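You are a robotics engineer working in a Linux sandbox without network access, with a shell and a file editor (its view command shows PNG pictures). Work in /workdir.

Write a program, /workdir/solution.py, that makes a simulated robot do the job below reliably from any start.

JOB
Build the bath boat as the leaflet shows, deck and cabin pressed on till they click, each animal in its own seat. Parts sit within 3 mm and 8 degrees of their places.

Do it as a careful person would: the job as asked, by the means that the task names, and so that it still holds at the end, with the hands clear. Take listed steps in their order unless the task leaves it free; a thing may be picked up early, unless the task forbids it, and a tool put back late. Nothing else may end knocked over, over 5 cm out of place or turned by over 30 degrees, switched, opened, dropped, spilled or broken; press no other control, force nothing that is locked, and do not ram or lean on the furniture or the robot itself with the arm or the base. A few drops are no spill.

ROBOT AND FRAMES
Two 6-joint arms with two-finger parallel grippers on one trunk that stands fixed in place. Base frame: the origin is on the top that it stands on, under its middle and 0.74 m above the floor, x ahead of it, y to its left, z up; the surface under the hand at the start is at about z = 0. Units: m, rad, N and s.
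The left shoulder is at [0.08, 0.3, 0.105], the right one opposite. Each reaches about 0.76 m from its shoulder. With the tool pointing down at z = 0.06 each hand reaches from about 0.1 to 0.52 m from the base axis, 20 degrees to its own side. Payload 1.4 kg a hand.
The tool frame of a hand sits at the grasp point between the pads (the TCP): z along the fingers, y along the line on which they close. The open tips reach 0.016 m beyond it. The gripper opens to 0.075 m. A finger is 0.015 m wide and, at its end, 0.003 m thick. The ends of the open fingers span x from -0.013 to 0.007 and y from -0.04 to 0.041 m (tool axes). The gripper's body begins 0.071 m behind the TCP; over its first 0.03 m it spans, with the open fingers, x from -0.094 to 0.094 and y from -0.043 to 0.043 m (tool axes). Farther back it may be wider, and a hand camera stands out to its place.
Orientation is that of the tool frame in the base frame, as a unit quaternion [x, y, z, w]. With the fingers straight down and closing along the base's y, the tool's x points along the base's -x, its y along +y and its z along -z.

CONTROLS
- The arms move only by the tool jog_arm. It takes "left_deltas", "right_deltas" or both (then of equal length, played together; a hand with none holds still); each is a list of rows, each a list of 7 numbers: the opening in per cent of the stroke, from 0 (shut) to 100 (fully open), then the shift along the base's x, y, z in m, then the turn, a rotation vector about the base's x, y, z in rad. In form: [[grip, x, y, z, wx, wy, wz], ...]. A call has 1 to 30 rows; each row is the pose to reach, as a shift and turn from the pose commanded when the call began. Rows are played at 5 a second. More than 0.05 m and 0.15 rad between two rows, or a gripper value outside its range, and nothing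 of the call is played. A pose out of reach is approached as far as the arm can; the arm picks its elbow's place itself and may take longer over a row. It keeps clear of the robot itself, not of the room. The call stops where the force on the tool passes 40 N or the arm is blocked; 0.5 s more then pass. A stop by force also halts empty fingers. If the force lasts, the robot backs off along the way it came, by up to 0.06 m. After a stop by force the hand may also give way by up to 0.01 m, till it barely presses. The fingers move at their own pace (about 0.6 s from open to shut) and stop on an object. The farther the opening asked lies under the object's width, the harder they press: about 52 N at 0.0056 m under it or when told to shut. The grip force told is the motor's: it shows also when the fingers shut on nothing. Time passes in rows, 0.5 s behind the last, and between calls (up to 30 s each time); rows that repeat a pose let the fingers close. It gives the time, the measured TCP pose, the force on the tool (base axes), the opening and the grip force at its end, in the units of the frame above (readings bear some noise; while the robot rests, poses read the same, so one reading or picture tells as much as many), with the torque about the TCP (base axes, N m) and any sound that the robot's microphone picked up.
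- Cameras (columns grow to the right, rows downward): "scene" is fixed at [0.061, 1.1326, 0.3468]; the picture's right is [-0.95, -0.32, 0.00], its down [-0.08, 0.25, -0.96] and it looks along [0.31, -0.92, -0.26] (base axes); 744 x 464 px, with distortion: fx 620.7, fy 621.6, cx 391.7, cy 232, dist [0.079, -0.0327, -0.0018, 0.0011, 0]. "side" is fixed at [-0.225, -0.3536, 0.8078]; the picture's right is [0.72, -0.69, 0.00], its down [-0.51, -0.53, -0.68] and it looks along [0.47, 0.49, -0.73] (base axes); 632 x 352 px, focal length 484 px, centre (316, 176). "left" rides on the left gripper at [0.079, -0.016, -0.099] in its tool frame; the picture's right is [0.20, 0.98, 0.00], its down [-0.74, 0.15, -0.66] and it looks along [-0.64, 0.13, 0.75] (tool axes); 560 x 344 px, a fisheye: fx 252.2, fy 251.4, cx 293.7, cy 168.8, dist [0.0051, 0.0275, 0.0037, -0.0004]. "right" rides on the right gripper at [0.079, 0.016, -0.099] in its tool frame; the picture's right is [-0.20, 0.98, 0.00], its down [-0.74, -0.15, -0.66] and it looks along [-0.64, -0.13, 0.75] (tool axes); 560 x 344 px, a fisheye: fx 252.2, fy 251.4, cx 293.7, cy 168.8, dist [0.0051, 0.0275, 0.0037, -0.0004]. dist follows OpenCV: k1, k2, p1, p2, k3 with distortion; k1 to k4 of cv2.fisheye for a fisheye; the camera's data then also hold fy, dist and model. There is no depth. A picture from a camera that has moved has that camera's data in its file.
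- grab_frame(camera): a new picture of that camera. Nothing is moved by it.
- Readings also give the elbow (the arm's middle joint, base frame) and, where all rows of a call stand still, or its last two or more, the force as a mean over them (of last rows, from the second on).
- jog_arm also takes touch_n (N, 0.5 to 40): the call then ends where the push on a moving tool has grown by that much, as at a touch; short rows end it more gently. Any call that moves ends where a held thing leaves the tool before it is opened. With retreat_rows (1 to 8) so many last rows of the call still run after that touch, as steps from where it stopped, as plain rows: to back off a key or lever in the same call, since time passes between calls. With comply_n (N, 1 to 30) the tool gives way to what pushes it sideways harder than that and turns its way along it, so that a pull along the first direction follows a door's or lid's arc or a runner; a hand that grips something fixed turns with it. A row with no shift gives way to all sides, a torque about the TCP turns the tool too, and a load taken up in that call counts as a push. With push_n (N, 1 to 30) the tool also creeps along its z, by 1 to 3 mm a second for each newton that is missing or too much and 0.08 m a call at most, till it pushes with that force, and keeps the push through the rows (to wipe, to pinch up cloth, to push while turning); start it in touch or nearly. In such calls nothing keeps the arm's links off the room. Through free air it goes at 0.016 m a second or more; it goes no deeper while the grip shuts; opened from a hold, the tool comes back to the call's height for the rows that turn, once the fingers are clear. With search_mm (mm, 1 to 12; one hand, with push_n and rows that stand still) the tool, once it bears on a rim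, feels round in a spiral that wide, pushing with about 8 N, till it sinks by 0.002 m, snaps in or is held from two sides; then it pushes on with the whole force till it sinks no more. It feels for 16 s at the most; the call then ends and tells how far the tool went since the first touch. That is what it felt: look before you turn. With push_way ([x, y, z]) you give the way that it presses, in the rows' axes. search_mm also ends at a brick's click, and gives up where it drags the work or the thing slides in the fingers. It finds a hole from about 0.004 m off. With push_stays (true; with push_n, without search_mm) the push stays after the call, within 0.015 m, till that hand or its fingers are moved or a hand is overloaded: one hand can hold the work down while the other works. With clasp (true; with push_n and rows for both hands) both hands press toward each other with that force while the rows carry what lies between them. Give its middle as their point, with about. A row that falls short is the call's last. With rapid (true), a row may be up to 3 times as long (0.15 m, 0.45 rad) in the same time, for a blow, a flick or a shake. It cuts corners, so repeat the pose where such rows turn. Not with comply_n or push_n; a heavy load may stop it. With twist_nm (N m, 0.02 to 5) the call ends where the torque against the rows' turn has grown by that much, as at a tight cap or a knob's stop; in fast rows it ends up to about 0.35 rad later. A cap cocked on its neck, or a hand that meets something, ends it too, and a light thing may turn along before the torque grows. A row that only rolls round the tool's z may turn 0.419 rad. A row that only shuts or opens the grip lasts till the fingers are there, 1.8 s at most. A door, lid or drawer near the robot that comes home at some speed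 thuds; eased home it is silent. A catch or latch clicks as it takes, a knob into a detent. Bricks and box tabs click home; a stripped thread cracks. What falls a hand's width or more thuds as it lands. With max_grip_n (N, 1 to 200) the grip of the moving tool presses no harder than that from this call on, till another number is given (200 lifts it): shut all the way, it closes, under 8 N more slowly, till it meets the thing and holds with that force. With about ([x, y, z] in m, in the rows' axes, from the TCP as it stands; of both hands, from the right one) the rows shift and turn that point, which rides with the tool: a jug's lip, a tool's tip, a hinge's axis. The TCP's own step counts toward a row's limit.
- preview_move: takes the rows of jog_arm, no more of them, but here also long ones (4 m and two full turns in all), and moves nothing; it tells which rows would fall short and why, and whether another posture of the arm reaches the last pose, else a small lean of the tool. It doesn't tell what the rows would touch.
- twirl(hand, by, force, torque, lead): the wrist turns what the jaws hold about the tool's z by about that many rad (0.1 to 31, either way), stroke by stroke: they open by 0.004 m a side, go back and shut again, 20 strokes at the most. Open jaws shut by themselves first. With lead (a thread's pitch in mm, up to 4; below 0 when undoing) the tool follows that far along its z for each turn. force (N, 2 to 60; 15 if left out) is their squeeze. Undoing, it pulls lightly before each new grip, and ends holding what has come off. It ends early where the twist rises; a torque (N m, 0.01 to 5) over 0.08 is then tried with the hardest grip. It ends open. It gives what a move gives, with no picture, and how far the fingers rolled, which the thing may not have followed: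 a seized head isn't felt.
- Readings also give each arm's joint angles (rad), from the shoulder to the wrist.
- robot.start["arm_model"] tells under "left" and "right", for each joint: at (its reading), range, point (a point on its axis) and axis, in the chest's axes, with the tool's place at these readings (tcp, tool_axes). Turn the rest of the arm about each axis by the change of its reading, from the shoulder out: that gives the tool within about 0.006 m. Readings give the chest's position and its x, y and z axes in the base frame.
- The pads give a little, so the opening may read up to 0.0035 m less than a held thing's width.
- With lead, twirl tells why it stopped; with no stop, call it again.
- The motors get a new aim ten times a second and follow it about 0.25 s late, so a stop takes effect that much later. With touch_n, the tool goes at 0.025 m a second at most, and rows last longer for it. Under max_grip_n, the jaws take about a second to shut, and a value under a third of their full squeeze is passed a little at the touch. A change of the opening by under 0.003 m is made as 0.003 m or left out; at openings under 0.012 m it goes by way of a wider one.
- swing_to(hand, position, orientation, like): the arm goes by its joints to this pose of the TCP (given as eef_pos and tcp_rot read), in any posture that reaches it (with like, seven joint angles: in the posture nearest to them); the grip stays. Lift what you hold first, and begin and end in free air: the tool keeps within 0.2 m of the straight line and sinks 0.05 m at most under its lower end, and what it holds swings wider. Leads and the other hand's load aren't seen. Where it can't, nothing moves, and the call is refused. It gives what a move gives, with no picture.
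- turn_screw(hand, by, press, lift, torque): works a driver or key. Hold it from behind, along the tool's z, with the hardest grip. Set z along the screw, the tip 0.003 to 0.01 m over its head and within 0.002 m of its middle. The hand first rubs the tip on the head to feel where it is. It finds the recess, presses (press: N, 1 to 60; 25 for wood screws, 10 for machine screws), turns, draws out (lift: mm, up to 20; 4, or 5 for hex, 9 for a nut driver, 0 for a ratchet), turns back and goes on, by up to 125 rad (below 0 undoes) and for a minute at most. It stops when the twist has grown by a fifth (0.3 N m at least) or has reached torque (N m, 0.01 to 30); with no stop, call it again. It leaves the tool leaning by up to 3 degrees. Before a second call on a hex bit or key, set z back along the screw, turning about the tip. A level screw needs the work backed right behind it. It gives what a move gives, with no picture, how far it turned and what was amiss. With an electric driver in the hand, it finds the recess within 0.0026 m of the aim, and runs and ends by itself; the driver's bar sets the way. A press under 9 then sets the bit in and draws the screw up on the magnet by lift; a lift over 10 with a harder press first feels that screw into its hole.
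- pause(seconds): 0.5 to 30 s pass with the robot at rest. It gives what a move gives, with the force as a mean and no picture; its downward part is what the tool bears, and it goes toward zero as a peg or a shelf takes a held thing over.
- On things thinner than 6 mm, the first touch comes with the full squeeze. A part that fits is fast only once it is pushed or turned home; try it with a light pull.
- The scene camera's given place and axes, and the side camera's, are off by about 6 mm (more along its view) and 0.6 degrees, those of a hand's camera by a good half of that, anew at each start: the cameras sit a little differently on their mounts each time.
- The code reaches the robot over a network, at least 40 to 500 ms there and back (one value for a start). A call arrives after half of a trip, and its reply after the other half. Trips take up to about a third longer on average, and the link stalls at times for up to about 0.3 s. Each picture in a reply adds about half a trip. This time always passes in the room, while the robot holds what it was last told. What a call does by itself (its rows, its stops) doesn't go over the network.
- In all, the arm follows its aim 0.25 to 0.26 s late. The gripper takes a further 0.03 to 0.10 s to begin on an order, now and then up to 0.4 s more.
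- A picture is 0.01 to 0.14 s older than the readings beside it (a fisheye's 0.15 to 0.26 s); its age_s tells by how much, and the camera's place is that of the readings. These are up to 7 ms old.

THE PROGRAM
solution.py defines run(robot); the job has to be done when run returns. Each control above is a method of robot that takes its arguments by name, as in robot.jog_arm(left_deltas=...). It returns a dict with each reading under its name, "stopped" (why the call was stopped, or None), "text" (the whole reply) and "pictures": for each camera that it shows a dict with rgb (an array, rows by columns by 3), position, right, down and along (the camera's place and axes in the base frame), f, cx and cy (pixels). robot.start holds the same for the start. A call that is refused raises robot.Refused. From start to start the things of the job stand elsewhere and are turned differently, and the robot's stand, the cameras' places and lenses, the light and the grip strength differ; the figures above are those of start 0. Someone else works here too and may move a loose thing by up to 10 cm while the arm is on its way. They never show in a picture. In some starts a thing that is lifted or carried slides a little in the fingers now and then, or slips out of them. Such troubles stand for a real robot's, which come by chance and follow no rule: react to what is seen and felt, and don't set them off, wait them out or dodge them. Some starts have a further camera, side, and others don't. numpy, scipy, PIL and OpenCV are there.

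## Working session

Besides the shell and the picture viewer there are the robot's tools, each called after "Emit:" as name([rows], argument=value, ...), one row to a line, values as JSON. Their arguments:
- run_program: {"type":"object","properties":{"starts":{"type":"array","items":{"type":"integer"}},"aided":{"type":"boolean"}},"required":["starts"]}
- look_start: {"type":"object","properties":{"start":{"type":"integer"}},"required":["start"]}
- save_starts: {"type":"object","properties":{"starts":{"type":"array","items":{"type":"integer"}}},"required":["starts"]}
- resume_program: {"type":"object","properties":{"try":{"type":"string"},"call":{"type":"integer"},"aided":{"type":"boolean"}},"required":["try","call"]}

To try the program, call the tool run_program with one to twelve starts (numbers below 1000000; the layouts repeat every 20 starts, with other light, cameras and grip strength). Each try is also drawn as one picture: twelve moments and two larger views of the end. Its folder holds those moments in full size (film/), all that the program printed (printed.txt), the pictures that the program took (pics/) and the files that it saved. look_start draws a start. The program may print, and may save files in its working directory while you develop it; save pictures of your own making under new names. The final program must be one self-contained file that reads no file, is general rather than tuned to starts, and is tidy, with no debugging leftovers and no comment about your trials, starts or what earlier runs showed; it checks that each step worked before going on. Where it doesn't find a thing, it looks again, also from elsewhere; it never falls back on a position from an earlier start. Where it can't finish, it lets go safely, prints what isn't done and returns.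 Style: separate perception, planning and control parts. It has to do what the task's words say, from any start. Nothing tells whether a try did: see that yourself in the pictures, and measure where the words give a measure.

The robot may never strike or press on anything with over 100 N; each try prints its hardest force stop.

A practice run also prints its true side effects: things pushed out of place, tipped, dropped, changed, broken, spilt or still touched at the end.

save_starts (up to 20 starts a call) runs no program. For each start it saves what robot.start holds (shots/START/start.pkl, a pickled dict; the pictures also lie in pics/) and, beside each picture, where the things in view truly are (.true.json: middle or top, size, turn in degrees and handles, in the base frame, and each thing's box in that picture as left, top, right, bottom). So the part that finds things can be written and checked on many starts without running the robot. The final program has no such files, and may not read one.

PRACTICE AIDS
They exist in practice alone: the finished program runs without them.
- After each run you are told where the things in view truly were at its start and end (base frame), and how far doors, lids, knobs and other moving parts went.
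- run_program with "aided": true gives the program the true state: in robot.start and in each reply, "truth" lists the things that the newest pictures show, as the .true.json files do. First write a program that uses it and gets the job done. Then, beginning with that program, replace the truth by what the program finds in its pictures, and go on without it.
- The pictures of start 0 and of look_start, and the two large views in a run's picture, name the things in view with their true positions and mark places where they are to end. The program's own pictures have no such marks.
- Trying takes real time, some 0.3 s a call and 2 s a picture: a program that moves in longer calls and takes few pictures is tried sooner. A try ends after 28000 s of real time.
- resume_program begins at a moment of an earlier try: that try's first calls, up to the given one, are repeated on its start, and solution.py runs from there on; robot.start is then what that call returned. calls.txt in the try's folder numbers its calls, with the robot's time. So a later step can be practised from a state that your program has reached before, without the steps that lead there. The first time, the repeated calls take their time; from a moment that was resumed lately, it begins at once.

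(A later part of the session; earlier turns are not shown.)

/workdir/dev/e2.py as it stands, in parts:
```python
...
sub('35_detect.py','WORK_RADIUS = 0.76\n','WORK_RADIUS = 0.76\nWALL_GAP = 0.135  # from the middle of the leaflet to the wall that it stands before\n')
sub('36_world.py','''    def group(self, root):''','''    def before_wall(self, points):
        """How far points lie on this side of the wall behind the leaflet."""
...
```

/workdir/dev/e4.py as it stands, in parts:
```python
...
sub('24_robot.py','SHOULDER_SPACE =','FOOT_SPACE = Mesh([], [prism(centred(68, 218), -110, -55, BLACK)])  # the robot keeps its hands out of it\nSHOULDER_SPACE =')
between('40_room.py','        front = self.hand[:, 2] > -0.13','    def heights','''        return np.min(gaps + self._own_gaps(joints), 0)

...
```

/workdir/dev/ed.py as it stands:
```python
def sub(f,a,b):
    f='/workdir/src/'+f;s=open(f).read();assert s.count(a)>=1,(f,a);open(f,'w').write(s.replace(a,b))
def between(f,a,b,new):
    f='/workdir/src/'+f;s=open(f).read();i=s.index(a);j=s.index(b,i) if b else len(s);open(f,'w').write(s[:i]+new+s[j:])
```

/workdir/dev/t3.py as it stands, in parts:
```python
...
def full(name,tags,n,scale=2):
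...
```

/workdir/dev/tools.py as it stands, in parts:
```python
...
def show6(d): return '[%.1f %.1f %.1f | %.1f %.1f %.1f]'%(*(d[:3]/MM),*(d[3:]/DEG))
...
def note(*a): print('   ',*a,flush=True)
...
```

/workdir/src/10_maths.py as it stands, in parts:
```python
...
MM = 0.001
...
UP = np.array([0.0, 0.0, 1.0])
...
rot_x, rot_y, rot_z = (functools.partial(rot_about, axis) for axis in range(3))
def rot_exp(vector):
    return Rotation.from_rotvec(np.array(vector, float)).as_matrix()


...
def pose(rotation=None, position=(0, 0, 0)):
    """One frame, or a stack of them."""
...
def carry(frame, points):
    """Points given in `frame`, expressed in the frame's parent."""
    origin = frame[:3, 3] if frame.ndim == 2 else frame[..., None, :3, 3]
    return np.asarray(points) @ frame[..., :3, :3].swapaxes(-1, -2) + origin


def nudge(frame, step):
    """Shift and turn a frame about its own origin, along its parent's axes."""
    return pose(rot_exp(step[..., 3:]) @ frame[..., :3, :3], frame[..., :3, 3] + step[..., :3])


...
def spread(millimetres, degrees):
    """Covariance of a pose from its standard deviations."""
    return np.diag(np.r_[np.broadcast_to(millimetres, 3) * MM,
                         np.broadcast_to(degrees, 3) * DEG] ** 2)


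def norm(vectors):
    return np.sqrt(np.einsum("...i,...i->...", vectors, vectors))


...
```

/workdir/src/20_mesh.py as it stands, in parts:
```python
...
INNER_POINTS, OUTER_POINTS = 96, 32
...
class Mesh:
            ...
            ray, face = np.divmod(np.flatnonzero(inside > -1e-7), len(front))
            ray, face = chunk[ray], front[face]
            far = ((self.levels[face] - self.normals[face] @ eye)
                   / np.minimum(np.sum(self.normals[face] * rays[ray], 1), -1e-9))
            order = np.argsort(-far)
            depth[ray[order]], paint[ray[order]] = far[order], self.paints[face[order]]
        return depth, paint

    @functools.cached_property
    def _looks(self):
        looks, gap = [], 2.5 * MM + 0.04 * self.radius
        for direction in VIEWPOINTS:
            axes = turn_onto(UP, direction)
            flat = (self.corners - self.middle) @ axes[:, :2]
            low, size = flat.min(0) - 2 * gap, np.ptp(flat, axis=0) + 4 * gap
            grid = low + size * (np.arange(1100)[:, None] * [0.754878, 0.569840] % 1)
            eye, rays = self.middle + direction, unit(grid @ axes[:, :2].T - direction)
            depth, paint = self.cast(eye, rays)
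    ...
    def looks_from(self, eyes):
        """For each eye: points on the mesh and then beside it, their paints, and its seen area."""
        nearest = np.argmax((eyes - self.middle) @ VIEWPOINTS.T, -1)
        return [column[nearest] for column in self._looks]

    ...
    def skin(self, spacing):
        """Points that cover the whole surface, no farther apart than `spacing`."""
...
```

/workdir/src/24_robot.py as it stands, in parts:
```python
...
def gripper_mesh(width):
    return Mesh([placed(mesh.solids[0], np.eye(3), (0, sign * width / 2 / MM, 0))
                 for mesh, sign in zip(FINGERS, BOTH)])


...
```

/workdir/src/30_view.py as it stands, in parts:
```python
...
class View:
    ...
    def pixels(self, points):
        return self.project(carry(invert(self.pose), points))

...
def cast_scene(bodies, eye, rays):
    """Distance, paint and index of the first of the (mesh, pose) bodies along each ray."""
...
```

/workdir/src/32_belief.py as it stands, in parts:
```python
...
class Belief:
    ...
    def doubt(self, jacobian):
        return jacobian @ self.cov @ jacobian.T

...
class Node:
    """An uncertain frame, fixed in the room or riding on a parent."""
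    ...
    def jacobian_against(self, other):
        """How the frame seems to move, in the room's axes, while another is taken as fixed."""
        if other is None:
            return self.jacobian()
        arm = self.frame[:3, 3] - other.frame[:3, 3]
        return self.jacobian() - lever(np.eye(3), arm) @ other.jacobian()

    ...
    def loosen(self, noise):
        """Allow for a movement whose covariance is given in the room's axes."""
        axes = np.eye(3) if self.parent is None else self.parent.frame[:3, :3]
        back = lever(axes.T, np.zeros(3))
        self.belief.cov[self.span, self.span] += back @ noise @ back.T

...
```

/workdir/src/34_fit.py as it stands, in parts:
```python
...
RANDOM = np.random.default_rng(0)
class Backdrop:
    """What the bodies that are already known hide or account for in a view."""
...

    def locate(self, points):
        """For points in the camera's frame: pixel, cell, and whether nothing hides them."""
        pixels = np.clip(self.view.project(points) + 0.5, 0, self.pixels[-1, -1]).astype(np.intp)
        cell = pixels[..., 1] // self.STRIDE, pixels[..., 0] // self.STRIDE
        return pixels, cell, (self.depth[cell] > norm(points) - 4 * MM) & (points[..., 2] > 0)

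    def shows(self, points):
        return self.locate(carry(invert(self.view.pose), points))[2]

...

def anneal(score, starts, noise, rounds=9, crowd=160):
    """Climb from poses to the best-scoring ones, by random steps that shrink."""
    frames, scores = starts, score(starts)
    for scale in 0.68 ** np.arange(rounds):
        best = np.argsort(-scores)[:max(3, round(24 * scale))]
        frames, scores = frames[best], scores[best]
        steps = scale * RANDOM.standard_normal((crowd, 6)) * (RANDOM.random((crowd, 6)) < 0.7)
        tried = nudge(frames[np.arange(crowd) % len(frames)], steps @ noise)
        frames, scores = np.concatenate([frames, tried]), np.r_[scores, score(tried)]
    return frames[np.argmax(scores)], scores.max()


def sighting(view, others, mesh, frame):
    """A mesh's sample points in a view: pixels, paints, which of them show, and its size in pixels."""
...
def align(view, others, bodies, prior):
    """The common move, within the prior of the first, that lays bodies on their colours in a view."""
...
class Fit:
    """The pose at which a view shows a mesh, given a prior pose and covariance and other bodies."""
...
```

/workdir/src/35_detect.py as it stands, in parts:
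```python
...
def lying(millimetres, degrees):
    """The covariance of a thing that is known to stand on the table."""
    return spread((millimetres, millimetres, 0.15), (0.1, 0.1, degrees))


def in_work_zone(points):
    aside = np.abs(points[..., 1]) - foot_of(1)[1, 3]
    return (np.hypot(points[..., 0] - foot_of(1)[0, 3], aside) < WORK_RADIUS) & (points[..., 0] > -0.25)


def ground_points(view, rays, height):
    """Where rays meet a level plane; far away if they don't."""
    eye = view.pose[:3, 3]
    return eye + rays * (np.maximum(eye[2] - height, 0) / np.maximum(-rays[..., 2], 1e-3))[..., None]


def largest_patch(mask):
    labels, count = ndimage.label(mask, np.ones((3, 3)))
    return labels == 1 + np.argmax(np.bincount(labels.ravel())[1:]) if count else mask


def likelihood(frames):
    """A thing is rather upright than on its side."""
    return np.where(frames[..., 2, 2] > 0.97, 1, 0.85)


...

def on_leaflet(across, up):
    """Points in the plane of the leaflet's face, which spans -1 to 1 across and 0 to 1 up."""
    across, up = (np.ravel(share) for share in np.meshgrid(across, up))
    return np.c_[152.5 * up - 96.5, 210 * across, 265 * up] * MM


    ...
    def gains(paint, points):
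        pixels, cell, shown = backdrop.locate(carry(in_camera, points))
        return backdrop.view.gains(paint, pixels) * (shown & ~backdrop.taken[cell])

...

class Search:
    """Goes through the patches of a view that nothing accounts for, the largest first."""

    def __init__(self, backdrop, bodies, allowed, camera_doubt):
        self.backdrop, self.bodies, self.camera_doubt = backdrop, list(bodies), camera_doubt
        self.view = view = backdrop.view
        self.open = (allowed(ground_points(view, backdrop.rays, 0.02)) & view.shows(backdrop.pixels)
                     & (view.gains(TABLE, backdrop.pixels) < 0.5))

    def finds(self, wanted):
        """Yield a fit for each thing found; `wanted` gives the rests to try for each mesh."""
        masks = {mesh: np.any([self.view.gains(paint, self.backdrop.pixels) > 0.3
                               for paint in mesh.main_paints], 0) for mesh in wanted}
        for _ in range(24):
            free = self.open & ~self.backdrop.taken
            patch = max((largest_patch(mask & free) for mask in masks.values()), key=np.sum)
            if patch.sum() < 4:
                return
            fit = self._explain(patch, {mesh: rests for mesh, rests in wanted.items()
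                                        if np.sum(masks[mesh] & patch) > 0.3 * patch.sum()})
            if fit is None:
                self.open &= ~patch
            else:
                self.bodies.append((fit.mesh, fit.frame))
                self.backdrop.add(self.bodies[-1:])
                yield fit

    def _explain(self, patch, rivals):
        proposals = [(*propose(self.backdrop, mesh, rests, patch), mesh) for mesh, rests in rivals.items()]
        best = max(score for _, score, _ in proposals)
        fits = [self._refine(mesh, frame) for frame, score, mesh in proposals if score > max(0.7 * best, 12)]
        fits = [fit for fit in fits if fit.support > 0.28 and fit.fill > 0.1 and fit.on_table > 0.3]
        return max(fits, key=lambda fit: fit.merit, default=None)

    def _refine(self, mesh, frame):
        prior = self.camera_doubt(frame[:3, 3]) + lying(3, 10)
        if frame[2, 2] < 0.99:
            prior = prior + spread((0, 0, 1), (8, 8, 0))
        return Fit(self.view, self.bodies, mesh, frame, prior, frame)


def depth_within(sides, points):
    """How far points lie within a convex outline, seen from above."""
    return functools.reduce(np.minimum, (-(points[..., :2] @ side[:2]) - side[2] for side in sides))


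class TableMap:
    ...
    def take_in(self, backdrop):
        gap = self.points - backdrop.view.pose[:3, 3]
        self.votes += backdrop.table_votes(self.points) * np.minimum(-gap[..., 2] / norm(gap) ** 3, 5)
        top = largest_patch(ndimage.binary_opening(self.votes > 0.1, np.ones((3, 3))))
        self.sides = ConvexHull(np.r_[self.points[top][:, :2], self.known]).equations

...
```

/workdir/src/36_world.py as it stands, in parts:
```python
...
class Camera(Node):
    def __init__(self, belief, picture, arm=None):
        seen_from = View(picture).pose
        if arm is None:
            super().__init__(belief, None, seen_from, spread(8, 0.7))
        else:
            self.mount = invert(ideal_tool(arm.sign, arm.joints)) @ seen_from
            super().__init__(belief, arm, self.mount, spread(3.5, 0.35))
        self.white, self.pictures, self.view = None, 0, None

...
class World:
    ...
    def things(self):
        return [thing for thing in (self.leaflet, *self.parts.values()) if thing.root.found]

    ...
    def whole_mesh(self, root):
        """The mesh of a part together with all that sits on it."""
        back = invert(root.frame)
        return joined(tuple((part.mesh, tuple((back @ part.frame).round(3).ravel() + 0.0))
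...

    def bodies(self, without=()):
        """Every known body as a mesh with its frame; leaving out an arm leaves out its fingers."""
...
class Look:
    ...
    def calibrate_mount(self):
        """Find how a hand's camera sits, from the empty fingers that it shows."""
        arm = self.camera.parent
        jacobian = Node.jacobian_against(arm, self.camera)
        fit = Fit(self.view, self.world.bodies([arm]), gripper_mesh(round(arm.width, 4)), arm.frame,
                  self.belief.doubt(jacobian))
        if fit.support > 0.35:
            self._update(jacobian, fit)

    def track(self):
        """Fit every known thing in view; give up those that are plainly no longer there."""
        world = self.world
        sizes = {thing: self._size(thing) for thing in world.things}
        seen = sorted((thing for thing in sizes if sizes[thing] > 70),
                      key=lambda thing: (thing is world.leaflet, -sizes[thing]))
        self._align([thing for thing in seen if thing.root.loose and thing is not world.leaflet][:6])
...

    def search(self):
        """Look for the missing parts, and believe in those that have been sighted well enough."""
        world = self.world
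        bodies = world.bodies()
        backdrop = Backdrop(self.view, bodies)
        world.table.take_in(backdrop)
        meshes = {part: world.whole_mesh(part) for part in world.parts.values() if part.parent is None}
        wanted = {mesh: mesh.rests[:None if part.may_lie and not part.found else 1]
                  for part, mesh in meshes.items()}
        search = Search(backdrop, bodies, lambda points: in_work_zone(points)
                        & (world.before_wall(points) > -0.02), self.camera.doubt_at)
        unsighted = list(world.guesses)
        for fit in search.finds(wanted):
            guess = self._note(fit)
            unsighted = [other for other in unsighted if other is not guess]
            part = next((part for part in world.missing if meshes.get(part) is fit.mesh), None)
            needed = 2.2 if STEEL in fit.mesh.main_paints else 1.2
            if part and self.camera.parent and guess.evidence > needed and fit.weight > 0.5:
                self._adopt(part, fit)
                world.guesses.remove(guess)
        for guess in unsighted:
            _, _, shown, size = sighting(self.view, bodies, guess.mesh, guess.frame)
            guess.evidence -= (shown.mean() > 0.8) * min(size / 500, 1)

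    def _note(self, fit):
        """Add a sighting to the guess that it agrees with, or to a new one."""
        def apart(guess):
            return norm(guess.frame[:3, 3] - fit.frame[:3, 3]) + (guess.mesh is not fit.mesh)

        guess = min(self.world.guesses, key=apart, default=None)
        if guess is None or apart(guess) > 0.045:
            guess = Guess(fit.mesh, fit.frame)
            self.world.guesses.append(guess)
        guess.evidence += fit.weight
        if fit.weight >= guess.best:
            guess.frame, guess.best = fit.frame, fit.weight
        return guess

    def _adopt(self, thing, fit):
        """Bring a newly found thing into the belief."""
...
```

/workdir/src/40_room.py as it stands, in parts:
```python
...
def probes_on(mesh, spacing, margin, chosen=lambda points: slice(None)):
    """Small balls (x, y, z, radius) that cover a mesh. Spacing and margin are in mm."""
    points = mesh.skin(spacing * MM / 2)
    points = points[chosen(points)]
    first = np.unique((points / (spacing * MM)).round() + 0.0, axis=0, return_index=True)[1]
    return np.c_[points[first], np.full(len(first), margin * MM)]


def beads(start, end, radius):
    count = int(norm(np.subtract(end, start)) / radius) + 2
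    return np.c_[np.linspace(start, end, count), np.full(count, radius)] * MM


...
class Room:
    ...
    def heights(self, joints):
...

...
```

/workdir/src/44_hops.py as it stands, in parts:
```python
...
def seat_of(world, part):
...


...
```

View /workdir/dev/v/a.png

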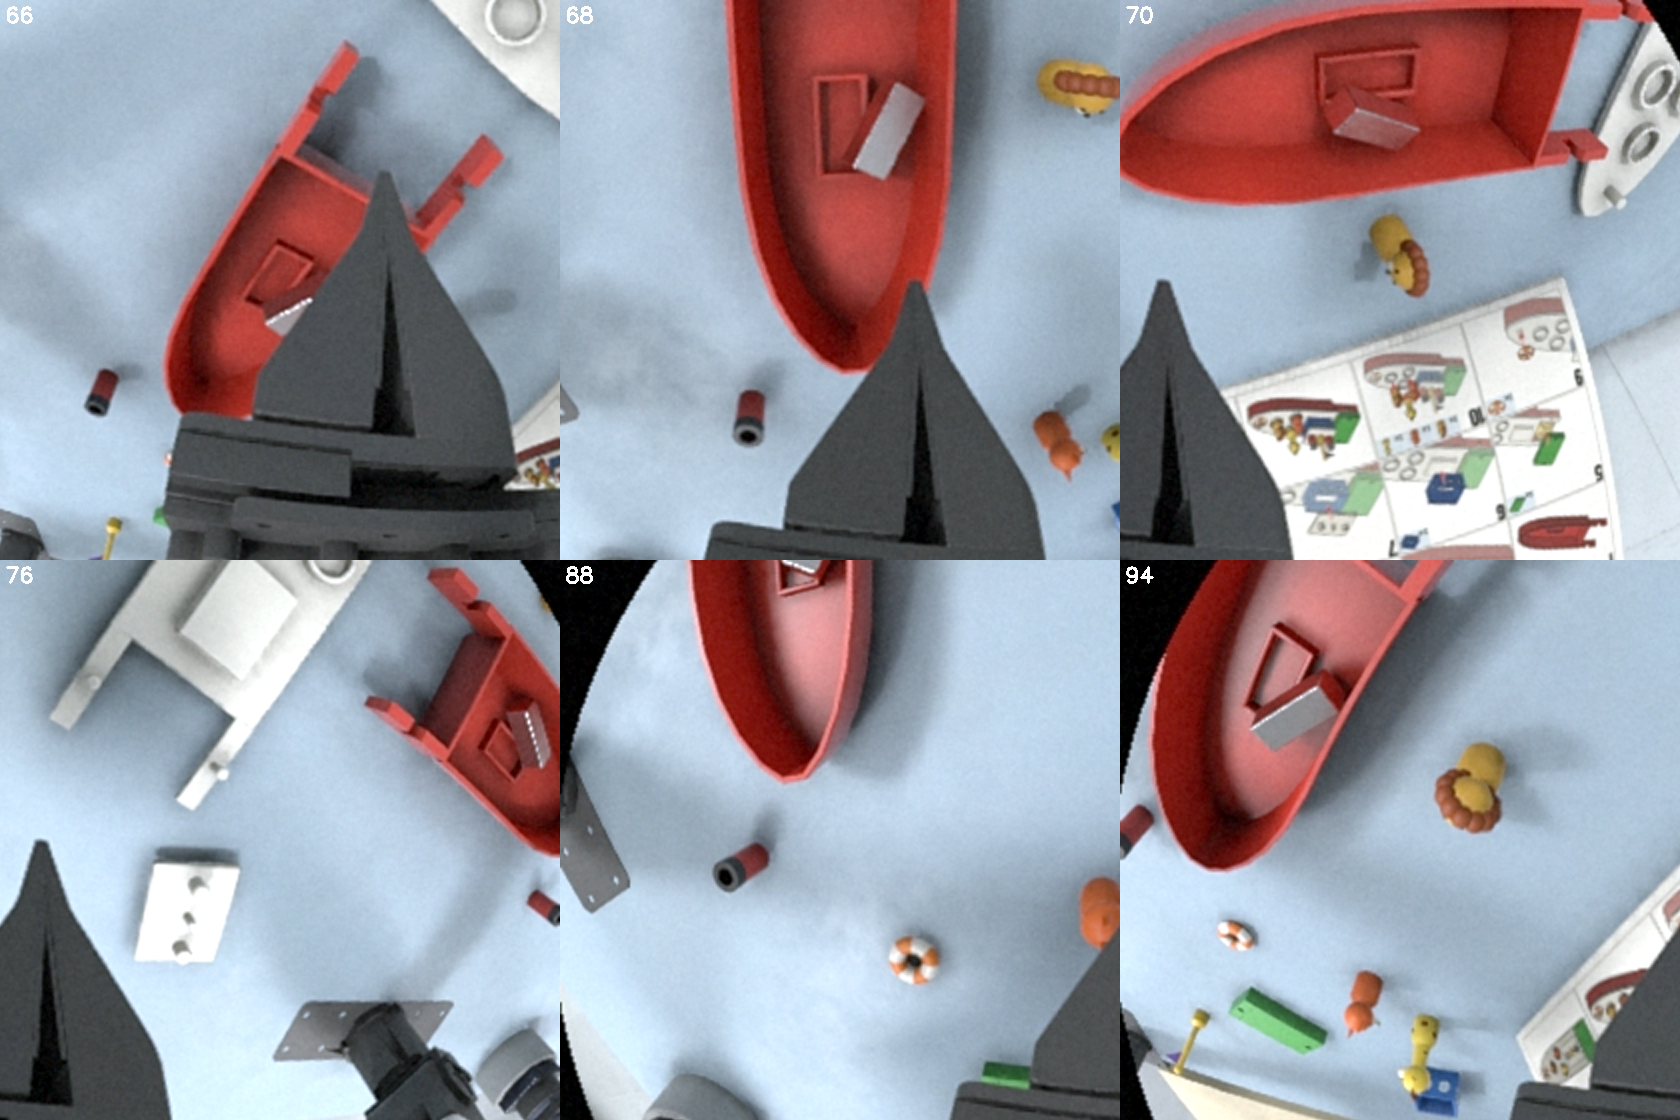

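```bash
cd /workdir/dev && sed -n 140,261p ../src/20_mesh.py; cat ../src/22_shapes.py; cat ../src/10_maths.py | grep -n "^def \|^[A-Z]"
```

```text
    def _sample_edges(self, spacing, definite):
        ends = np.sort(np.stack([self.faces, np.roll(self.faces, -1, 1)], -1).reshape(-1, 2), 1)
        order = np.lexsort(ends.T)
        ends, sides = ends[order][::2], (order // 3).reshape(-1, 2)
        bend = np.sum(self.normals[sides[:, 0]] * self.normals[sides[:, 1]], 1)
        border = self.paints[sides[:, 0]] != self.paints[sides[:, 1]]
        way = self.corners[ends[:, 1]] - self.corners[ends[:, 0]]
        wanted = ((bend < 0.9998) | border) & definite[sides[:, 0]]
        counts = np.where(wanted, np.ceil(norm(way) / spacing), 0).astype(int)
        edge = np.repeat(np.arange(len(ends)), counts)
        share = (np.arange(len(edge)) - (np.cumsum(counts) - counts)[edge] + 0.5) / counts[edge]
        self.edge_points = self.corners[ends[edge, 0]] + way[edge] * share[:, None]
        self.edge_ways = way[edge] / counts[edge, None]
        self.edge_faces = sides[edge]
        self.edge_sharp = ((bend < 0.6) | border)[edge]

    def outline_samples(self, eye):
        """Indices of the edge points that are a crease or an outline as seen from `eye`."""
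        front = (self.normals @ eye > self.levels)[self.edge_faces]
        return np.flatnonzero((front[:, 0] != front[:, 1]) | (front[:, 0] & self.edge_sharp))

    def cast(self, eye, rays):
        """Distance and paint of the first face that each unit ray from `eye` meets."""
        depth, paint = np.full(len(rays), np.inf), np.full(len(rays), TABLE)
        offset = self.middle - eye
        reach = offset @ offset - self.radius ** 2
        near = np.flatnonzero(rays @ offset > math.sqrt(reach) if reach > 0 else depth > 0)
        if len(near) == 0:
            return depth, paint
        front = np.flatnonzero(self.normals @ eye > self.levels + 1e-9)
        corners = self.corners[self.faces[front]] - eye
        walls = unit(np.cross(np.roll(corners, -1, 1), corners)).astype(np.float32)
        walls = np.ascontiguousarray(walls.transpose(1, 2, 0))
        for begin in range(0, len(near) if len(front) else 0, 512):
            chunk = near[begin:begin + 512]
            some = rays[chunk].astype(np.float32)
            inside = np.minimum(np.minimum(some @ walls[0], some @ walls[1]), some @ walls[2])
            ray, face = np.divmod(np.flatnonzero(inside > -1e-7), len(front))
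            ray, face = chunk[ray], front[face]
            far = ((self.levels[face] - self.normals[face] @ eye)
                   / np.minimum(np.sum(self.normals[face] * rays[ray], 1), -1e-9))
            order = np.argsort(-far)
            depth[ray[order]], paint[ray[order]] = far[order], self.paints[face[order]]
        return depth, paint

    def _looks(self):
        looks, gap = [], 2.5 * MM + 0.04 * self.radius
        for direction in VIEWPOINTS:
            axes = turn_onto(UP, direction)
            flat = (self.corners - self.middle) @ axes[:, :2]
            low, size = flat.min(0) - 2 * gap, np.ptp(flat, axis=0) + 4 * gap
            grid = low + size * (np.arange(1100)[:, None] * [0.754878, 0.569840] % 1)
            eye, rays = self.middle + direction, unit(grid @ axes[:, :2].T - direction)
            depth, paint = self.cast(eye, rays)
            hits = np.flatnonzero(np.isfinite(depth))
            apart, nearest = cKDTree(grid[hits]).query(grid)
            beside = np.flatnonzero((apart > gap) & (apart < 2 * gap))
            chosen = np.r_[np.resize(hits, INNER_POINTS), np.resize(beside, OUTER_POINTS)]
            source = hits[nearest[chosen]]
            looks.append((eye + rays[chosen] * depth[source, None], paint[source],
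                          size.prod() * len(hits) / len(rays)))
        return [np.array(column) for column in zip(*looks)]

    def looks_from(self, eyes):
        """For each eye: points on the mesh and then beside it, their paints, and its seen area."""
        nearest = np.argmax((eyes - self.middle) @ VIEWPOINTS.T, -1)
        return [column[nearest] for column in self._looks]

    def main_paints(self):
        shares = np.bincount(self._looks[1].ravel()) / self._looks[1].size
        return [paint for paint in np.flatnonzero(shares > 0.15) if paint != MIRROR]

    def centre(self):
        """The centre of mass, were the mesh a thin shell."""
        return self.areas @ self.corners[self.faces].mean(1) / self.areas.sum()

    def rests(self):
        """Poses in which the mesh can stand upright (the first) or lie on its side on level ground."""
        planes = ConvexHull(self.corners - self.centre).equations
        downs, heights = planes[:, :3], -planes[:, 3]
        lowest = np.where(downs @ downs.T > 0.95, heights, np.inf).min(1)
        rests = [np.eye(4)]
        for k in np.argsort(heights):
            tipping = np.max((self.corners - self.centre) @ unit(downs[k] + 0.1 * VIEWPOINTS).T, 0)
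            steady = heights[k] < min(lowest[k], tipping.min()) + 0.3 * MM
            if steady and downs[k, 2] < 0.7 and all(rest[2, :3] @ downs[k] > -0.87 for rest in rests):
                rests.append(pose(turn_onto(downs[k], -UP), UP * (heights[k] + downs[k] @ self.centre)))
        return np.array(rests)

    def skin(self, spacing):
        """Points that cover the whole surface, no farther apart than `spacing`."""
        points = [self.corners]
        for a, b, c in self.corners[self.faces]:
            u = np.linspace(0, 1, int(max(norm(b - a), norm(c - a)) / spacing) + 2)[:, None, None]
            v = np.linspace(0, 1, int(norm(c - b) / spacing) + 2)[:, None]
            points.append((a + u * (b - a + v * (c - b))).reshape(-1, 3))
        return np.concatenate(points)

    def _field(self):
        cell = max(0.7 * MM, np.prod(self.high - self.low) ** (1 / 3) / 100)
        low = self.low - FIELD_MARGIN * cell
        size = np.ceil((self.high - self.low) / cell).astype(int) + 2 * FIELD_MARGIN + 1
        solid = np.zeros(size, bool)
        solid[tuple(np.round((self.skin(0.8 * cell) - low) / cell).astype(int).T)] = True
        empty = ~ndimage.binary_fill_holes(solid)
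        return low, cell, ndimage.distance_transform_edt(empty).astype(np.float32)

    def distance(self, points):
        """How far points lie from the solid at least; zero inside it."""
        low, cell, field = self._field
        at = (points - low) / cell
        within = np.clip(at, 0, np.array(field.shape) - 1)
        index, beyond = (within + 0.5).astype(np.intp), norm(at - within)
        near = field[index[..., 0], index[..., 1], index[..., 2]]
        return cell * np.sqrt(near ** 2 + beyond * (beyond + 2 * FIELD_MARGIN))

# ======================================================================================
# Models: the toy's parts, in mm; x points to the bow and z = 0 is a part's underside
# ======================================================================================

SEATS = {"lion": (64.1, 0), "giraffe": (22.1, 21.5), "fox": (22.1, -21.5)}
BOTH = (1, -1)


def hull_mesh():
    rim = mirrored([(-79, 45.5), (25, 45.5), (48, 44.2), (68, 41.6), (88, 36.6), (107, 28.5),
                    (122, 18.5), (132.1, 7.2)])
    keel = rim * [0.94, 0.84]
    keel[[0, -1], 0] = -71.7
    floor = inset(keel + (rim - keel) * 0.1, 2.5)
    cheek = [(-132.5, 19.4), (-78, 19.4), (-78, 40), (-101.6, 40), (-104, 35.9), (-104, 26.7),
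             (-111.1, 26.7), (-111.1, 35.9), (-113.5, 40), (-132.5, 40)]
    return Mesh([loft([at_height(keel, 0), at_height(rim, 40), at_height(inset(rim, 2.5), 40),
                       at_height(floor, 4.1)], RED),
                 hollow(centred(50, 24.5, 9.1), centred(45, 19.5, 9.1), 4.1, 10, RED)]
                + [upended(prism(cheek, s * 37.5, s * 44.5, RED)) for s in BOTH])


def deck_mesh():
    side = [(25, 45.9), (48, 44.6), (68, 42), (88, 37.1), (107, 29.1), (122, 19.4), (132.9, 7.1)]
    seat = [(15.3, 9.3), (15.3, 16), (12.6, 16), (12.6, 9.3)]
    return Mesh([prism(mirrored([(-78.9, 34.1), (-133, 34.1), (-133, 45.8)] + side), 5, 9.3, WHITE),
                 prism(centred(51.6, 39.4, -38.2), 9.3, 19.2, WHITE),
                 lathe([(4.8, 9.3), (4.8, 25.3)], WHITE, (107, 0, 0), 16)]
                + [lathe([(2.9, 9.3), (2.9, 23.2)], WHITE, (-107.1, s * 40, 0), 12) for s in BOTH]
                + [lathe(seat, WHITE, (x, y, 0), 24, True) for x, y in SEATS.values()],
                vague=[prism(inset(mirrored([(-78.9, 45.8)] + side), 5), 0, 5, WHITE)])


def ballast_mesh():
    outline = centred(43.2, 17)
    return Mesh([loft([at_height(outline, 0), at_height(outline, 15.8)], np.array([[MIRROR, MIRROR, STEEL]]).T)])


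def wheel_mesh():
    half = [(2.9, 44.6), (2.9, 36.8), (5.9, 36.8), (5.9, 21), (22.8, 21), (22.8, 18)]
    ends = [lathe([(r, s * y) for r, y in half], YELLOW, sides=28) for s in BOTH]
    paddles = lathe([(20, -18), (20, 18)], YELLOW)
    return Mesh([upended(end, (0, 0, 22.5)) for end in ends], [upended(paddles, (0, 0, 22.5))])


def hood_mesh():
    return Mesh([prism(centred(51.8, 91.9), 0, 15.6, GREEN)])


def cabin_mesh():
    holes = [((x, s * 23, 19.6), (x, s * 24.2, 19.6)) for x in (-17, 0, 17) for s in BOTH]
    holes += [((s * 29, y, 19.6), (s * 30.2, y, 19.6)) for y in (-10, 10) for s in BOTH]
    return Mesh([hollow(centred(59.8, 47.8), centred(53.6, 41.6), 0, 33.4, BLUE)]
                + [rod(*ends, (5.9, 5.9), GLASS, 12) for ends in holes])


def roof_mesh():
    return Mesh([prism(centred(67.8, 53.6), 6.6, 10.8, WHITE)]
                + [lathe([(r, 10.8), (r, 23.2)], WHITE, (x, 0, 0), 16)
                   for x, r in ((-22.1, 4.8), (0, 2.8), (22.1, 4.8))],
                vague=[prism(centred(53, 41), 0, 6.6, WHITE)])


def funnel_mesh():
    profile = [(8.75, 0), (8.75, 25.9), (9.25, 25.9), (9.25, 34), (5.2, 34), (5.2, 0)]
    return Mesh([lathe(profile, np.array([[RED] + [BLACK] * 4 + [RED]]).T, sides=24, tube=True)])


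def mast_mesh():
    return Mesh([lathe([(8.8, 0), (8.8, 13.5), (3.4, 18.4), (3.4, 66)], YELLOW),
                 ball((0, 0, 67.9), 4.5, YELLOW, 12),
                 upended(prism([(0, 46.9), (0, 64.9), (-24.8, 55.8)], -0.7, 0.7, PURPLE))])


def lifebuoy_mesh():
    stripes = np.where(np.arange(24) // 3 % 2, WHITE, ORANGE)
    return Mesh([placed(torus(10.8, 5, stripes), np.eye(3), (0, 0, 5))])


def animal(paint, neck, head, eye):
    return [lathe([(11.8, 0), (11.8, 19.5)] + neck, paint, sides=24),
            ball((0, 0, head), 12.05, paint)] + [ball(np.multiply(eye, (1, s, 1)), 1.4, BLACK, 6)
                                                 for s in BOTH]


def lion_mesh():
    return Mesh(animal(OCHRE, [(7.75, 26.5)], 35.7, (10.5, 4.9, 39.6))
                + [ball((10, 0, 32.7), (3.5, 5, 3.8), WHITE, 10), ball((13.2, 0, 34.8), 1.7, BLACK, 6),
                   placed(torus(12.5, 5, BROWN, 16, 8), rot_y(np.pi / 2), (-2, 0, 35.7))])


def fox_mesh():
    return Mesh(animal(ORANGE, [(7.75, 26.5)], 35.7, (10.5, 4.9, 39.6))
                + [rod((8, 0, 33.3), (17.9, 0, 32.9), (6.9, 1.2), WHITE, 10),
                   ball((18.4, 0, 32.9), 1.6, BLACK, 6), ball((10, 0, 13.2), (2.2, 5.5, 4), WHITE, 10)]
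                + [rod((0, s * 6.9, 44.8), (0, s * 8.9, 54.6), (3, 0.3), ORANGE) for s in BOTH])


def giraffe_mesh():
    solids = animal(LEMON, [(7.35, 27), (5.5, 50.6)], 57.6, (10.5, 4.9, 61.5))
    solids.append(ball((10, 0, 53.6), (7.2, 6.9, 5.5), WHITE, 10))
    for s in BOTH:
        solids += [ball((-0.9, s * 13.1, 63.7), (1.5, 3.5, 2), LEMON, 8),
                   rod((0, s * 3.5, 62), (0, s * 4.4, 72), (1.3, 1.8), BROWN, 6)]
    return Mesh(solids)


def leaflet_mesh():
    """The leaflet faces -x; it leans back on a stand."""
    board = [(-96.5, 0), (-93, 0), (59.5, 263), (56, 265)]
    return Mesh([upended(prism(board, -210, 210, PRINT))], spacing=6,
                vague=[upended(prism([(-90, 0), (96.5, 0), (96.5, 3), (-90, 3)], -210, 210, WHITE)),
                       upended(prism([(-90, 0), (50, 0), (0, 155)], -150, 150, WHITE))])


5:MM = 0.001
6:DEG = math.pi / 180
7:UP = np.array([0.0, 0.0, 1.0])
8:DOWN = np.diag([-1.0, 1.0, -1.0])
11:def rot_about(axis, angle):
24:def rot_exp(vector):
28:def rot_log(matrix):
32:def pose(rotation=None, position=(0, 0, 0)):
41:def shift(x=0.0, y=0.0, z=0.0):
45:def invert(frame):
50:def carry(frame, points):
56:def nudge(frame, step):
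61:def difference(to, start):
67:def lever(axes, arm):
75:def spread(millimetres, degrees):
81:def norm(vectors):
85:def unit(vectors):
90:def wrap(angle):
94:def heading(frame):
98:def turn_onto(a, b):
106:def sphere_points(count):
112:def root(covariance):
```

```bash
cd /workdir/dev && cat ed.py && sed -n 24,75p ../src/10_maths.py && cat > e1.py <<'E'
from ed import *
sub('36_world.py','''        jacobian = Node.jacobian_against(arm, self.camera)
        fit = Fit(self.view, self.world.bodies([arm]), gripper_mesh(round(arm.width, 4)), arm.frame,
                  self.belief.doubt(jacobian))
        if fit.support > 0.35:
''','''        jacobian = Node.jacobian_against(arm, self.camera)
        others, mesh, prior = self.world.bodies([arm]), gripper_mesh(round(arm.width, 4)), self.belief.doubt(jacobian)
        fit = Fit(self.view, others, mesh, arm.frame, prior)
        moves = [np.eye(4)] + [align(self.view, others, [(mesh, arm.frame)], prior + MOUNT_DOUBT) for _ in range(3)]
        rival = max((Fit(self.view, others, mesh, arm.frame, prior + MOUNT_DOUBT, move @ arm.frame, (9, 6, 4, 3, 2))
                     for move in moves), key=lambda fit: fit.support)
        if rival.support > max(fit.support + 0.06, 0.35):
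            note("mount", round(fit.support, 2), round(rival.support, 2), show6(rival.step))
            self.camera.loosen(MOUNT_DOUBT)
            fit = rival
        if fit.support > 0.35:
''')
sub('36_world.py','self.mount, spread(3.5, 0.35))','self.mount, MOUNT_DOUBT)')
sub('36_world.py','''# ======================================================================================


def joints_read''','''# ======================================================================================

MOUNT_DOUBT = spread(3.5, 0.35)  # how far a hand's camera may sit from its given place


def joints_read''')
E
PYTHONPATH=. python3 e1.py; grep -n "backdrop\.\(rays\|taken\)\|\.rays\b\|\.rests\|\.rest\b\|may_lie\|\.upright\|on_table" ../src/*.py
```

```text
def sub(f,a,b):
    f='/workdir/src/'+f;s=open(f).read();assert s.count(a)>=1,(f,a);open(f,'w').write(s.replace(a,b))
def between(f,a,b,new):
    f='/workdir/src/'+f;s=open(f).read();i=s.index(a);j=s.index(b,i) if b else len(s);open(f,'w').write(s[:i]+new+s[j:])
def rot_exp(vector):
    return Rotation.from_rotvec(np.array(vector, float)).as_matrix()


def rot_log(matrix):
    return Rotation.from_matrix(matrix).as_rotvec()


def pose(rotation=None, position=(0, 0, 0)):
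    """One frame, or a stack of them."""
    rotation = np.eye(3) if rotation is None else rotation
    stack = np.broadcast_shapes(np.shape(rotation)[:-2], np.shape(position)[:-1])
    result = np.zeros(stack + (4, 4))
    result[..., :3, :3], result[..., :3, 3], result[..., 3, 3] = rotation, position, 1
    return result


def shift(x=0.0, y=0.0, z=0.0):
    return pose(None, (x, y, z))


def invert(frame):
    back = frame[..., :3, :3].swapaxes(-1, -2)
    return pose(back, -(back @ frame[..., :3, 3:])[..., 0])


def carry(frame, points):
    """Points given in `frame`, expressed in the frame's parent."""
    origin = frame[:3, 3] if frame.ndim == 2 else frame[..., None, :3, 3]
    return np.asarray(points) @ frame[..., :3, :3].swapaxes(-1, -2) + origin


def nudge(frame, step):
    """Shift and turn a frame about its own origin, along its parent's axes."""
    return pose(rot_exp(step[..., 3:]) @ frame[..., :3, :3], frame[..., :3, 3] + step[..., :3])


def difference(to, start):
    """The step for which nudge(start, step) is `to`."""
    turn = rot_log(to[..., :3, :3] @ start[..., :3, :3].swapaxes(-1, -2))
    return np.concatenate([to[..., :3, 3] - start[..., :3, 3], turn], -1)


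def lever(axes, arm):
    """How a step along `axes` at one point moves a frame that lies `arm` away from it."""
    result = np.zeros((6, 6))
    result[:3, :3] = result[3:, 3:] = axes
    result[:3, 3:] = np.cross(axes.T, arm).T
    return result


def spread(millimetres, degrees):
../src/30_view.py:140:        rays = self.view.rays(beside.reshape(-1, 2)) @ self.view.pose[:3, :3].T
../src/34_fit.py:18:        self.rays = view.rays(self.pixels) @ view.pose[:3, :3].T
../src/34_fit.py:25:            bodies, self.view.pose[:3, 3], self.rays.reshape(-1, 3)))
../src/34_fit.py:145:        self.on_table = np.sum(self.view.gains(TABLE, pixels[outer]) > 0) / max(len(outer), 1)
../src/34_fit.py:163:                * np.clip(2.5 * self.on_table - 1, 0.2, 1))
../src/34_fit.py:173:                                     self.view.rays(pixels) @ self.view.pose[:3, :3].T)
../src/35_detect.py:38:    rays = RANDOM.choice(backdrop.rays[cells], count)
../src/35_detect.py:60:        return backdrop.view.gains(paint, pixels) * (shown & ~backdrop.taken[cell])
../src/35_detect.py:87:        self.open = (allowed(ground_points(view, backdrop.rays, 0.02)) & view.shows(backdrop.pixels)
../src/35_detect.py:95:            free = self.open & ~self.backdrop.taken
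../src/35_detect.py:112:        fits = [fit for fit in fits if fit.support > 0.28 and fit.fill > 0.1 and fit.on_table > 0.3]
../src/36_world.py:21:    ground = ground_points(view, view.rays(pixels) @ view.pose[:3, :3].T, 0)
../src/36_world.py:70:        self.may_lie = False  # whether it is also looked for lying on its side
../src/36_world.py:137:        self.found, self.touched, self.may_lie = False, False, True
../src/36_world.py:399:        wanted = {mesh: mesh.rests[:None if part.may_lie and not part.found else 1]
../src/44_hops.py:176:    rests = [np.eye(4)] + [part.rest] * bool(part.rest[2, 2] < 0.97)
../src/44_hops.py:219:    return hop_to_table(world, part, part.rest, pick_costs(world, part), anyhow)
../src/52_skills.py:157:        if part.upright:
../src/60_job.py:87:                part.may_lie = True
```

```bash
cd /workdir/dev && cp -r ../src ../src_023 && cat > e2.py <<'E'
from ed import *
# mesh: thinned skin
sub('20_mesh.py','''    @functools.cached_property
    def _field(self):''','''    @functools.lru_cache(64)
    def dots(self, spacing):
        """Points of the surface, about `spacing` apart."""
        return thinned(self.skin(spacing / 2), spacing)

    @functools.cached_property
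    def _field(self):''')
sub('10_maths.py','def root(covariance):','''def thinned(points, spacing):
    """One point from each cell of a grid."""
    return points[np.unique((points / spacing).round() + 0.0, axis=0, return_index=True)[1]]


def root(covariance):''')
between('40_room.py','    points = points[chosen(points)]','\n\ndef beads','''    points = thinned(points[chosen(points)], spacing * MM)
    return np.c_[points, np.full(len(points), margin * MM)]
''')
# backdrop
between('34_fit.py','        self.rays = view.rays(self.pixels)','    def locate','''        self.sight_lines = view.rays(self.pixels)
        self.depth = np.where(view.shows(self.pixels), np.inf, 0)
        self.taken = np.zeros(self.depth.shape, bool)
        self.add(bodies)

    @property
    def rays(self):
        return self.sight_lines @ self.view.pose[:3, :3].T

    def add(self, bodies, bare=True):
        """Bodies that may not be bare account only for the pixels that have their colours."""
        depth, paint, _ = (a.reshape(self.depth.shape) for a in cast_scene(
            bodies, self.view.pose[:3, 3], self.rays.reshape(-1, 3)))
        self.depth = np.minimum(self.depth, depth)
        self.taken |= np.isfinite(depth) & bare
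        for each in np.unique(paint[np.isfinite(depth)]):
            alike = self.view.gains(each, self.pixels) > 0
            self.taken |= ndimage.binary_dilation(paint == each, iterations=2) & alike

''')
sub('34_fit.py','''def anneal(score, starts, noise, rounds=9, crowd=160):
    """Climb from poses to the best-scoring ones, by random steps that shrink."""
    frames, scores = starts, score(starts)''','''def anneal(score, starts, noise, rounds=9, crowd=160, settle=np.asarray):
    """Climb from poses to the best-scoring ones, by random steps that shrink."""
    frames, scores = starts, score(starts)''')
sub('34_fit.py','tried = nudge(frames[np.arange(crowd) % len(frames)], steps @ noise)','tried = settle(nudge(frames[np.arange(crowd) % len(frames)], steps @ noise))')
sub('34_fit.py','self.on_table = np.sum(self.view.gains(TABLE, pixels[outer]) > 0) / max(len(outer), 1)','self.on_table = (np.sum(self.view.gains(TABLE, pixels[outer]) > 0) + 1) / (len(outer) + 1)')
between('35_detect.py','def likelihood(frames)','def on_leaflet','''def lined_up(backdrop, patch, mesh, frames):
    """The poses shifted sideways, each so that some point of the mesh shows in a patch of the view."""
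    count = len(frames)
    rays = RANDOM.choice(backdrop.rays[patch], count)
    points = mesh.looks_from(mesh.middle - np.einsum("ki,kij->kj", rays, frames[:, :3, :3]))[0]
    anchors = carry(frames, points[np.arange(count), RANDOM.integers(INNER_POINTS, size=count), None])[:, 0]
    return pose(None, ground_points(backdrop.view, rays, anchors[:, 2]) - anchors) @ frames


def any_headings(count):
    return pose(rot_z(RANDOM.uniform(0, 2 * np.pi, count)))


''')
between('35_detect.py','class Search:','def depth_within','''class Search:
    """Goes through the patches of a view that nothing accounts for, to find upright things."""

    PATCHES = 24

    def __init__(self, backdrop, bodies, allowed, camera_doubt):
        self.backdrop, self.bodies, self.camera_doubt = backdrop, list(bodies), camera_doubt
        self.view = view = backdrop.view
        self.open = (allowed(ground_points(view, backdrop.rays, 0.02)) & view.shows(backdrop.pixels)
                     & (view.gains(TABLE, backdrop.pixels) < 0.5))

    def finds(self, meshes):
        """Yield a fit for each thing found, taking the largest patches first."""
        masks = {mesh: np.any([self.view.gains(paint, self.backdrop.pixels) > 0.3
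                               for paint in mesh.main_paints], 0) for mesh in meshes}
        for _ in range(self.PATCHES):
            free = self.open & ~self.backdrop.taken
            patch = max((largest_patch(mask & free) for mask in masks.values()), key=np.sum)
            if patch.sum() < 4:
                return
            fit = self._explain(patch, [mesh for mesh in meshes if np.sum(masks[mesh] & patch) > 0.3 * patch.sum()])
            if fit is not None:
                self.bodies.append((fit.mesh, fit.frame))
                self.backdrop.add(self.bodies[-1:])
                yield fit
            if np.mean(self.backdrop.taken[patch]) < 0.15:
                self.open &= ~patch

    def _explain(self, patch, rivals):
        proposals = [(*self._propose(mesh, patch), mesh) for mesh in rivals]
        best = max(score for _, score, _ in proposals)
        fits = [Fit(self.view, self.bodies, mesh, frame, self.camera_doubt(frame[:3, 3]) + self._play(frame), frame)
                for frame, score, mesh in proposals if score > max(0.7 * best, 12)]
        fits = [fit for fit in fits if fit.support > 0.28 and fit.fill > 0.1 and fit.on_table > 0.3]
        return max(fits, key=lambda fit: fit.merit, default=None)

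    def _propose(self, mesh, patch):
        """The pose of a mesh that best accounts for a patch, and its score."""
        reach = 2 + 0.2 * mesh.radius / MM
        return anneal(lambda frames: self.backdrop.scores(mesh, frames, -0.2),
                      lined_up(self.backdrop, patch, mesh, any_headings(300)),
                      root(spread((reach, reach, 0), (0, 0, 25))), rounds=7, crowd=120)

    @staticmethod
    def _play(frame):
        return lying(3, 10) if standing(frame) else spread(2, 8)


class Relief:
    """How high some things stand over the table."""

    CORNER, CELL, SHAPE = (-0.4, -1.2), 2 * MM, (750, 1200)

    def __init__(self, bodies):
        self.heights = np.zeros(self.SHAPE, np.float32)
        for mesh, frame in bodies:
            points = carry(frame, mesh.dots(0.8 * self.CELL))
            np.maximum.at(self.heights, self._cells(points), points[:, 2])

    def _cells(self, points):
        cells = np.clip((points[..., :2] - self.CORNER) / self.CELL, 0, np.subtract(self.SHAPE, 1)).astype(np.intp)
        return cells[..., 0], cells[..., 1]

    def settle(self, mesh, frames):
        """The poses raised or lowered until the mesh lies on what is under it."""
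        points = carry(frames, mesh.dots(2 * MM + mesh.radius / 15))
        return pose(None, np.outer(np.max(self.heights[self._cells(points)] - points[..., 2], 1), UP)) @ frames


class FallenSearch(Search):
    """Finds things that may lie anyhow, also on other things, with the help of the views before."""

    PATCHES = 6

    def __init__(self, backdrops, relief, seats, *setting):
        super().__init__(backdrops[-1], *setting)
        self.earlier, self.relief, self.seats = backdrops[:-1], relief, seats

    def _propose(self, mesh, patch, count=1800):
        def score(frames):
            return (self.backdrop.scores(mesh, frames, -0.2)
                    + sum(backdrop.scores(mesh, frames) for backdrop in self.earlier))

        def best(frames, tilt, rounds):
            settle = functools.partial(self.relief.settle, mesh)
            return anneal(score, settle(lined_up(self.backdrop, patch, mesh, frames)),
                          root(spread((reach, reach, 0), (tilt, tilt, 25))), rounds, settle=settle)

        reach, rests = 2 + 0.2 * mesh.radius / MM, any_headings(count) @ RANDOM.choice(mesh.rests, count)
        tumbles = RANDOM.standard_normal((count, 3)) * RANDOM.random((count, 1))
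        tumbled = pose(rot_exp(tumbles), np.outer(RANDOM.uniform(0, 0.09, count), UP)) @ rests
        rivals = [(best(any_headings(count // 4), 0, 7), 1.0), (best(rests, 0, 8), 0.95), (best(tumbled, 20, 10), 0.87)]
        rivals += [(anneal(score, seat @ any_headings(24), root(spread(1, 4)), 4), 1.0) for seat in self.seats[mesh]]
        return max(rivals, key=lambda rival: rival[0][1] * rival[1])[0]


''')
sub('35_detect.py','def in_work_zone','''def standing(frame):
    """Whether a thing with this pose stands upright on the table."""
    return frame[2, 2] > 0.99 and frame[2, 3] < 3 * MM


def in_work_zone''')
between('36_world.py','    def search(self):','    def _note(self','''    def search(self):
        """Look for the missing parts, and believe in those that have been sighted well enough."""
        world = self.world
        bodies, unsighted = world.bodies(), list(world.guesses)
        for fit in self._finds(bodies):
            guess = self._note(fit)
            unsighted = [other for other in unsighted if other is not guess]
            part = next((part for part in world.missing if world.whole_mesh(part) is fit.mesh), None)
            needed = 2.2 if STEEL in fit.mesh.main_paints or part and part.may_lie else 1.2
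            if part and self.camera.parent and guess.evidence > needed and fit.weight > 0.5:
                self._adopt(part, fit)
                world.guesses.remove(guess)
        for guess in unsighted:
            _, _, shown, size = sighting(self.view, bodies, guess.mesh, guess.frame)
            guess.evidence -= (shown.mean() > 0.8) * min(size / 500, 1)

    def _finds(self, bodies):
        """Yield fits of what the known bodies don't account for, but for twins of those bodies."""
        world = self.world
        fallen = [part for part in world.missing if part.may_lie and part.parent is None]
        meshes = dict.fromkeys(world.whole_mesh(part) for part in world.parts.values() if part.parent is None)
        backdrop = Backdrop(self.view, bodies)
        world.table.take_in(backdrop)
        setting = bodies, world.may_hold_parts, self.camera.doubt_at
        searches = [(Search(backdrop, *setting), [mesh for mesh in meshes if mesh not in map(world.whole_mesh, fallen)])
                    ] * (len(fallen) < len(world.missing))
        if fallen:
            parts = [part for part in world.parts.values() if part.root.loose]
            supports = [(part.mesh, part.frame) for part in parts]
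            world.recent = world.recent[-3:] + [Backdrop(self.view, world.bodies(parts))]
            world.recent[-1].add(supports, bare=False)
            seats = {world.whole_mesh(part): [seat_of(world, part)] * part.design.base_in(parts) for part in fallen}
            searches.append((FallenSearch(world.recent, Relief(supports), seats, *setting), list(seats)))
        for search, wanted in searches:
            for fit in search.finds(wanted):
                if all(thing.mesh is not fit.mesh or norm((thing.frame - fit.frame)[:3, 3]) > 0.012 for thing in world.things):
                    yield fit

''')
E
PYTHONPATH=. python3 e2.py
```

```text
(no output)
```

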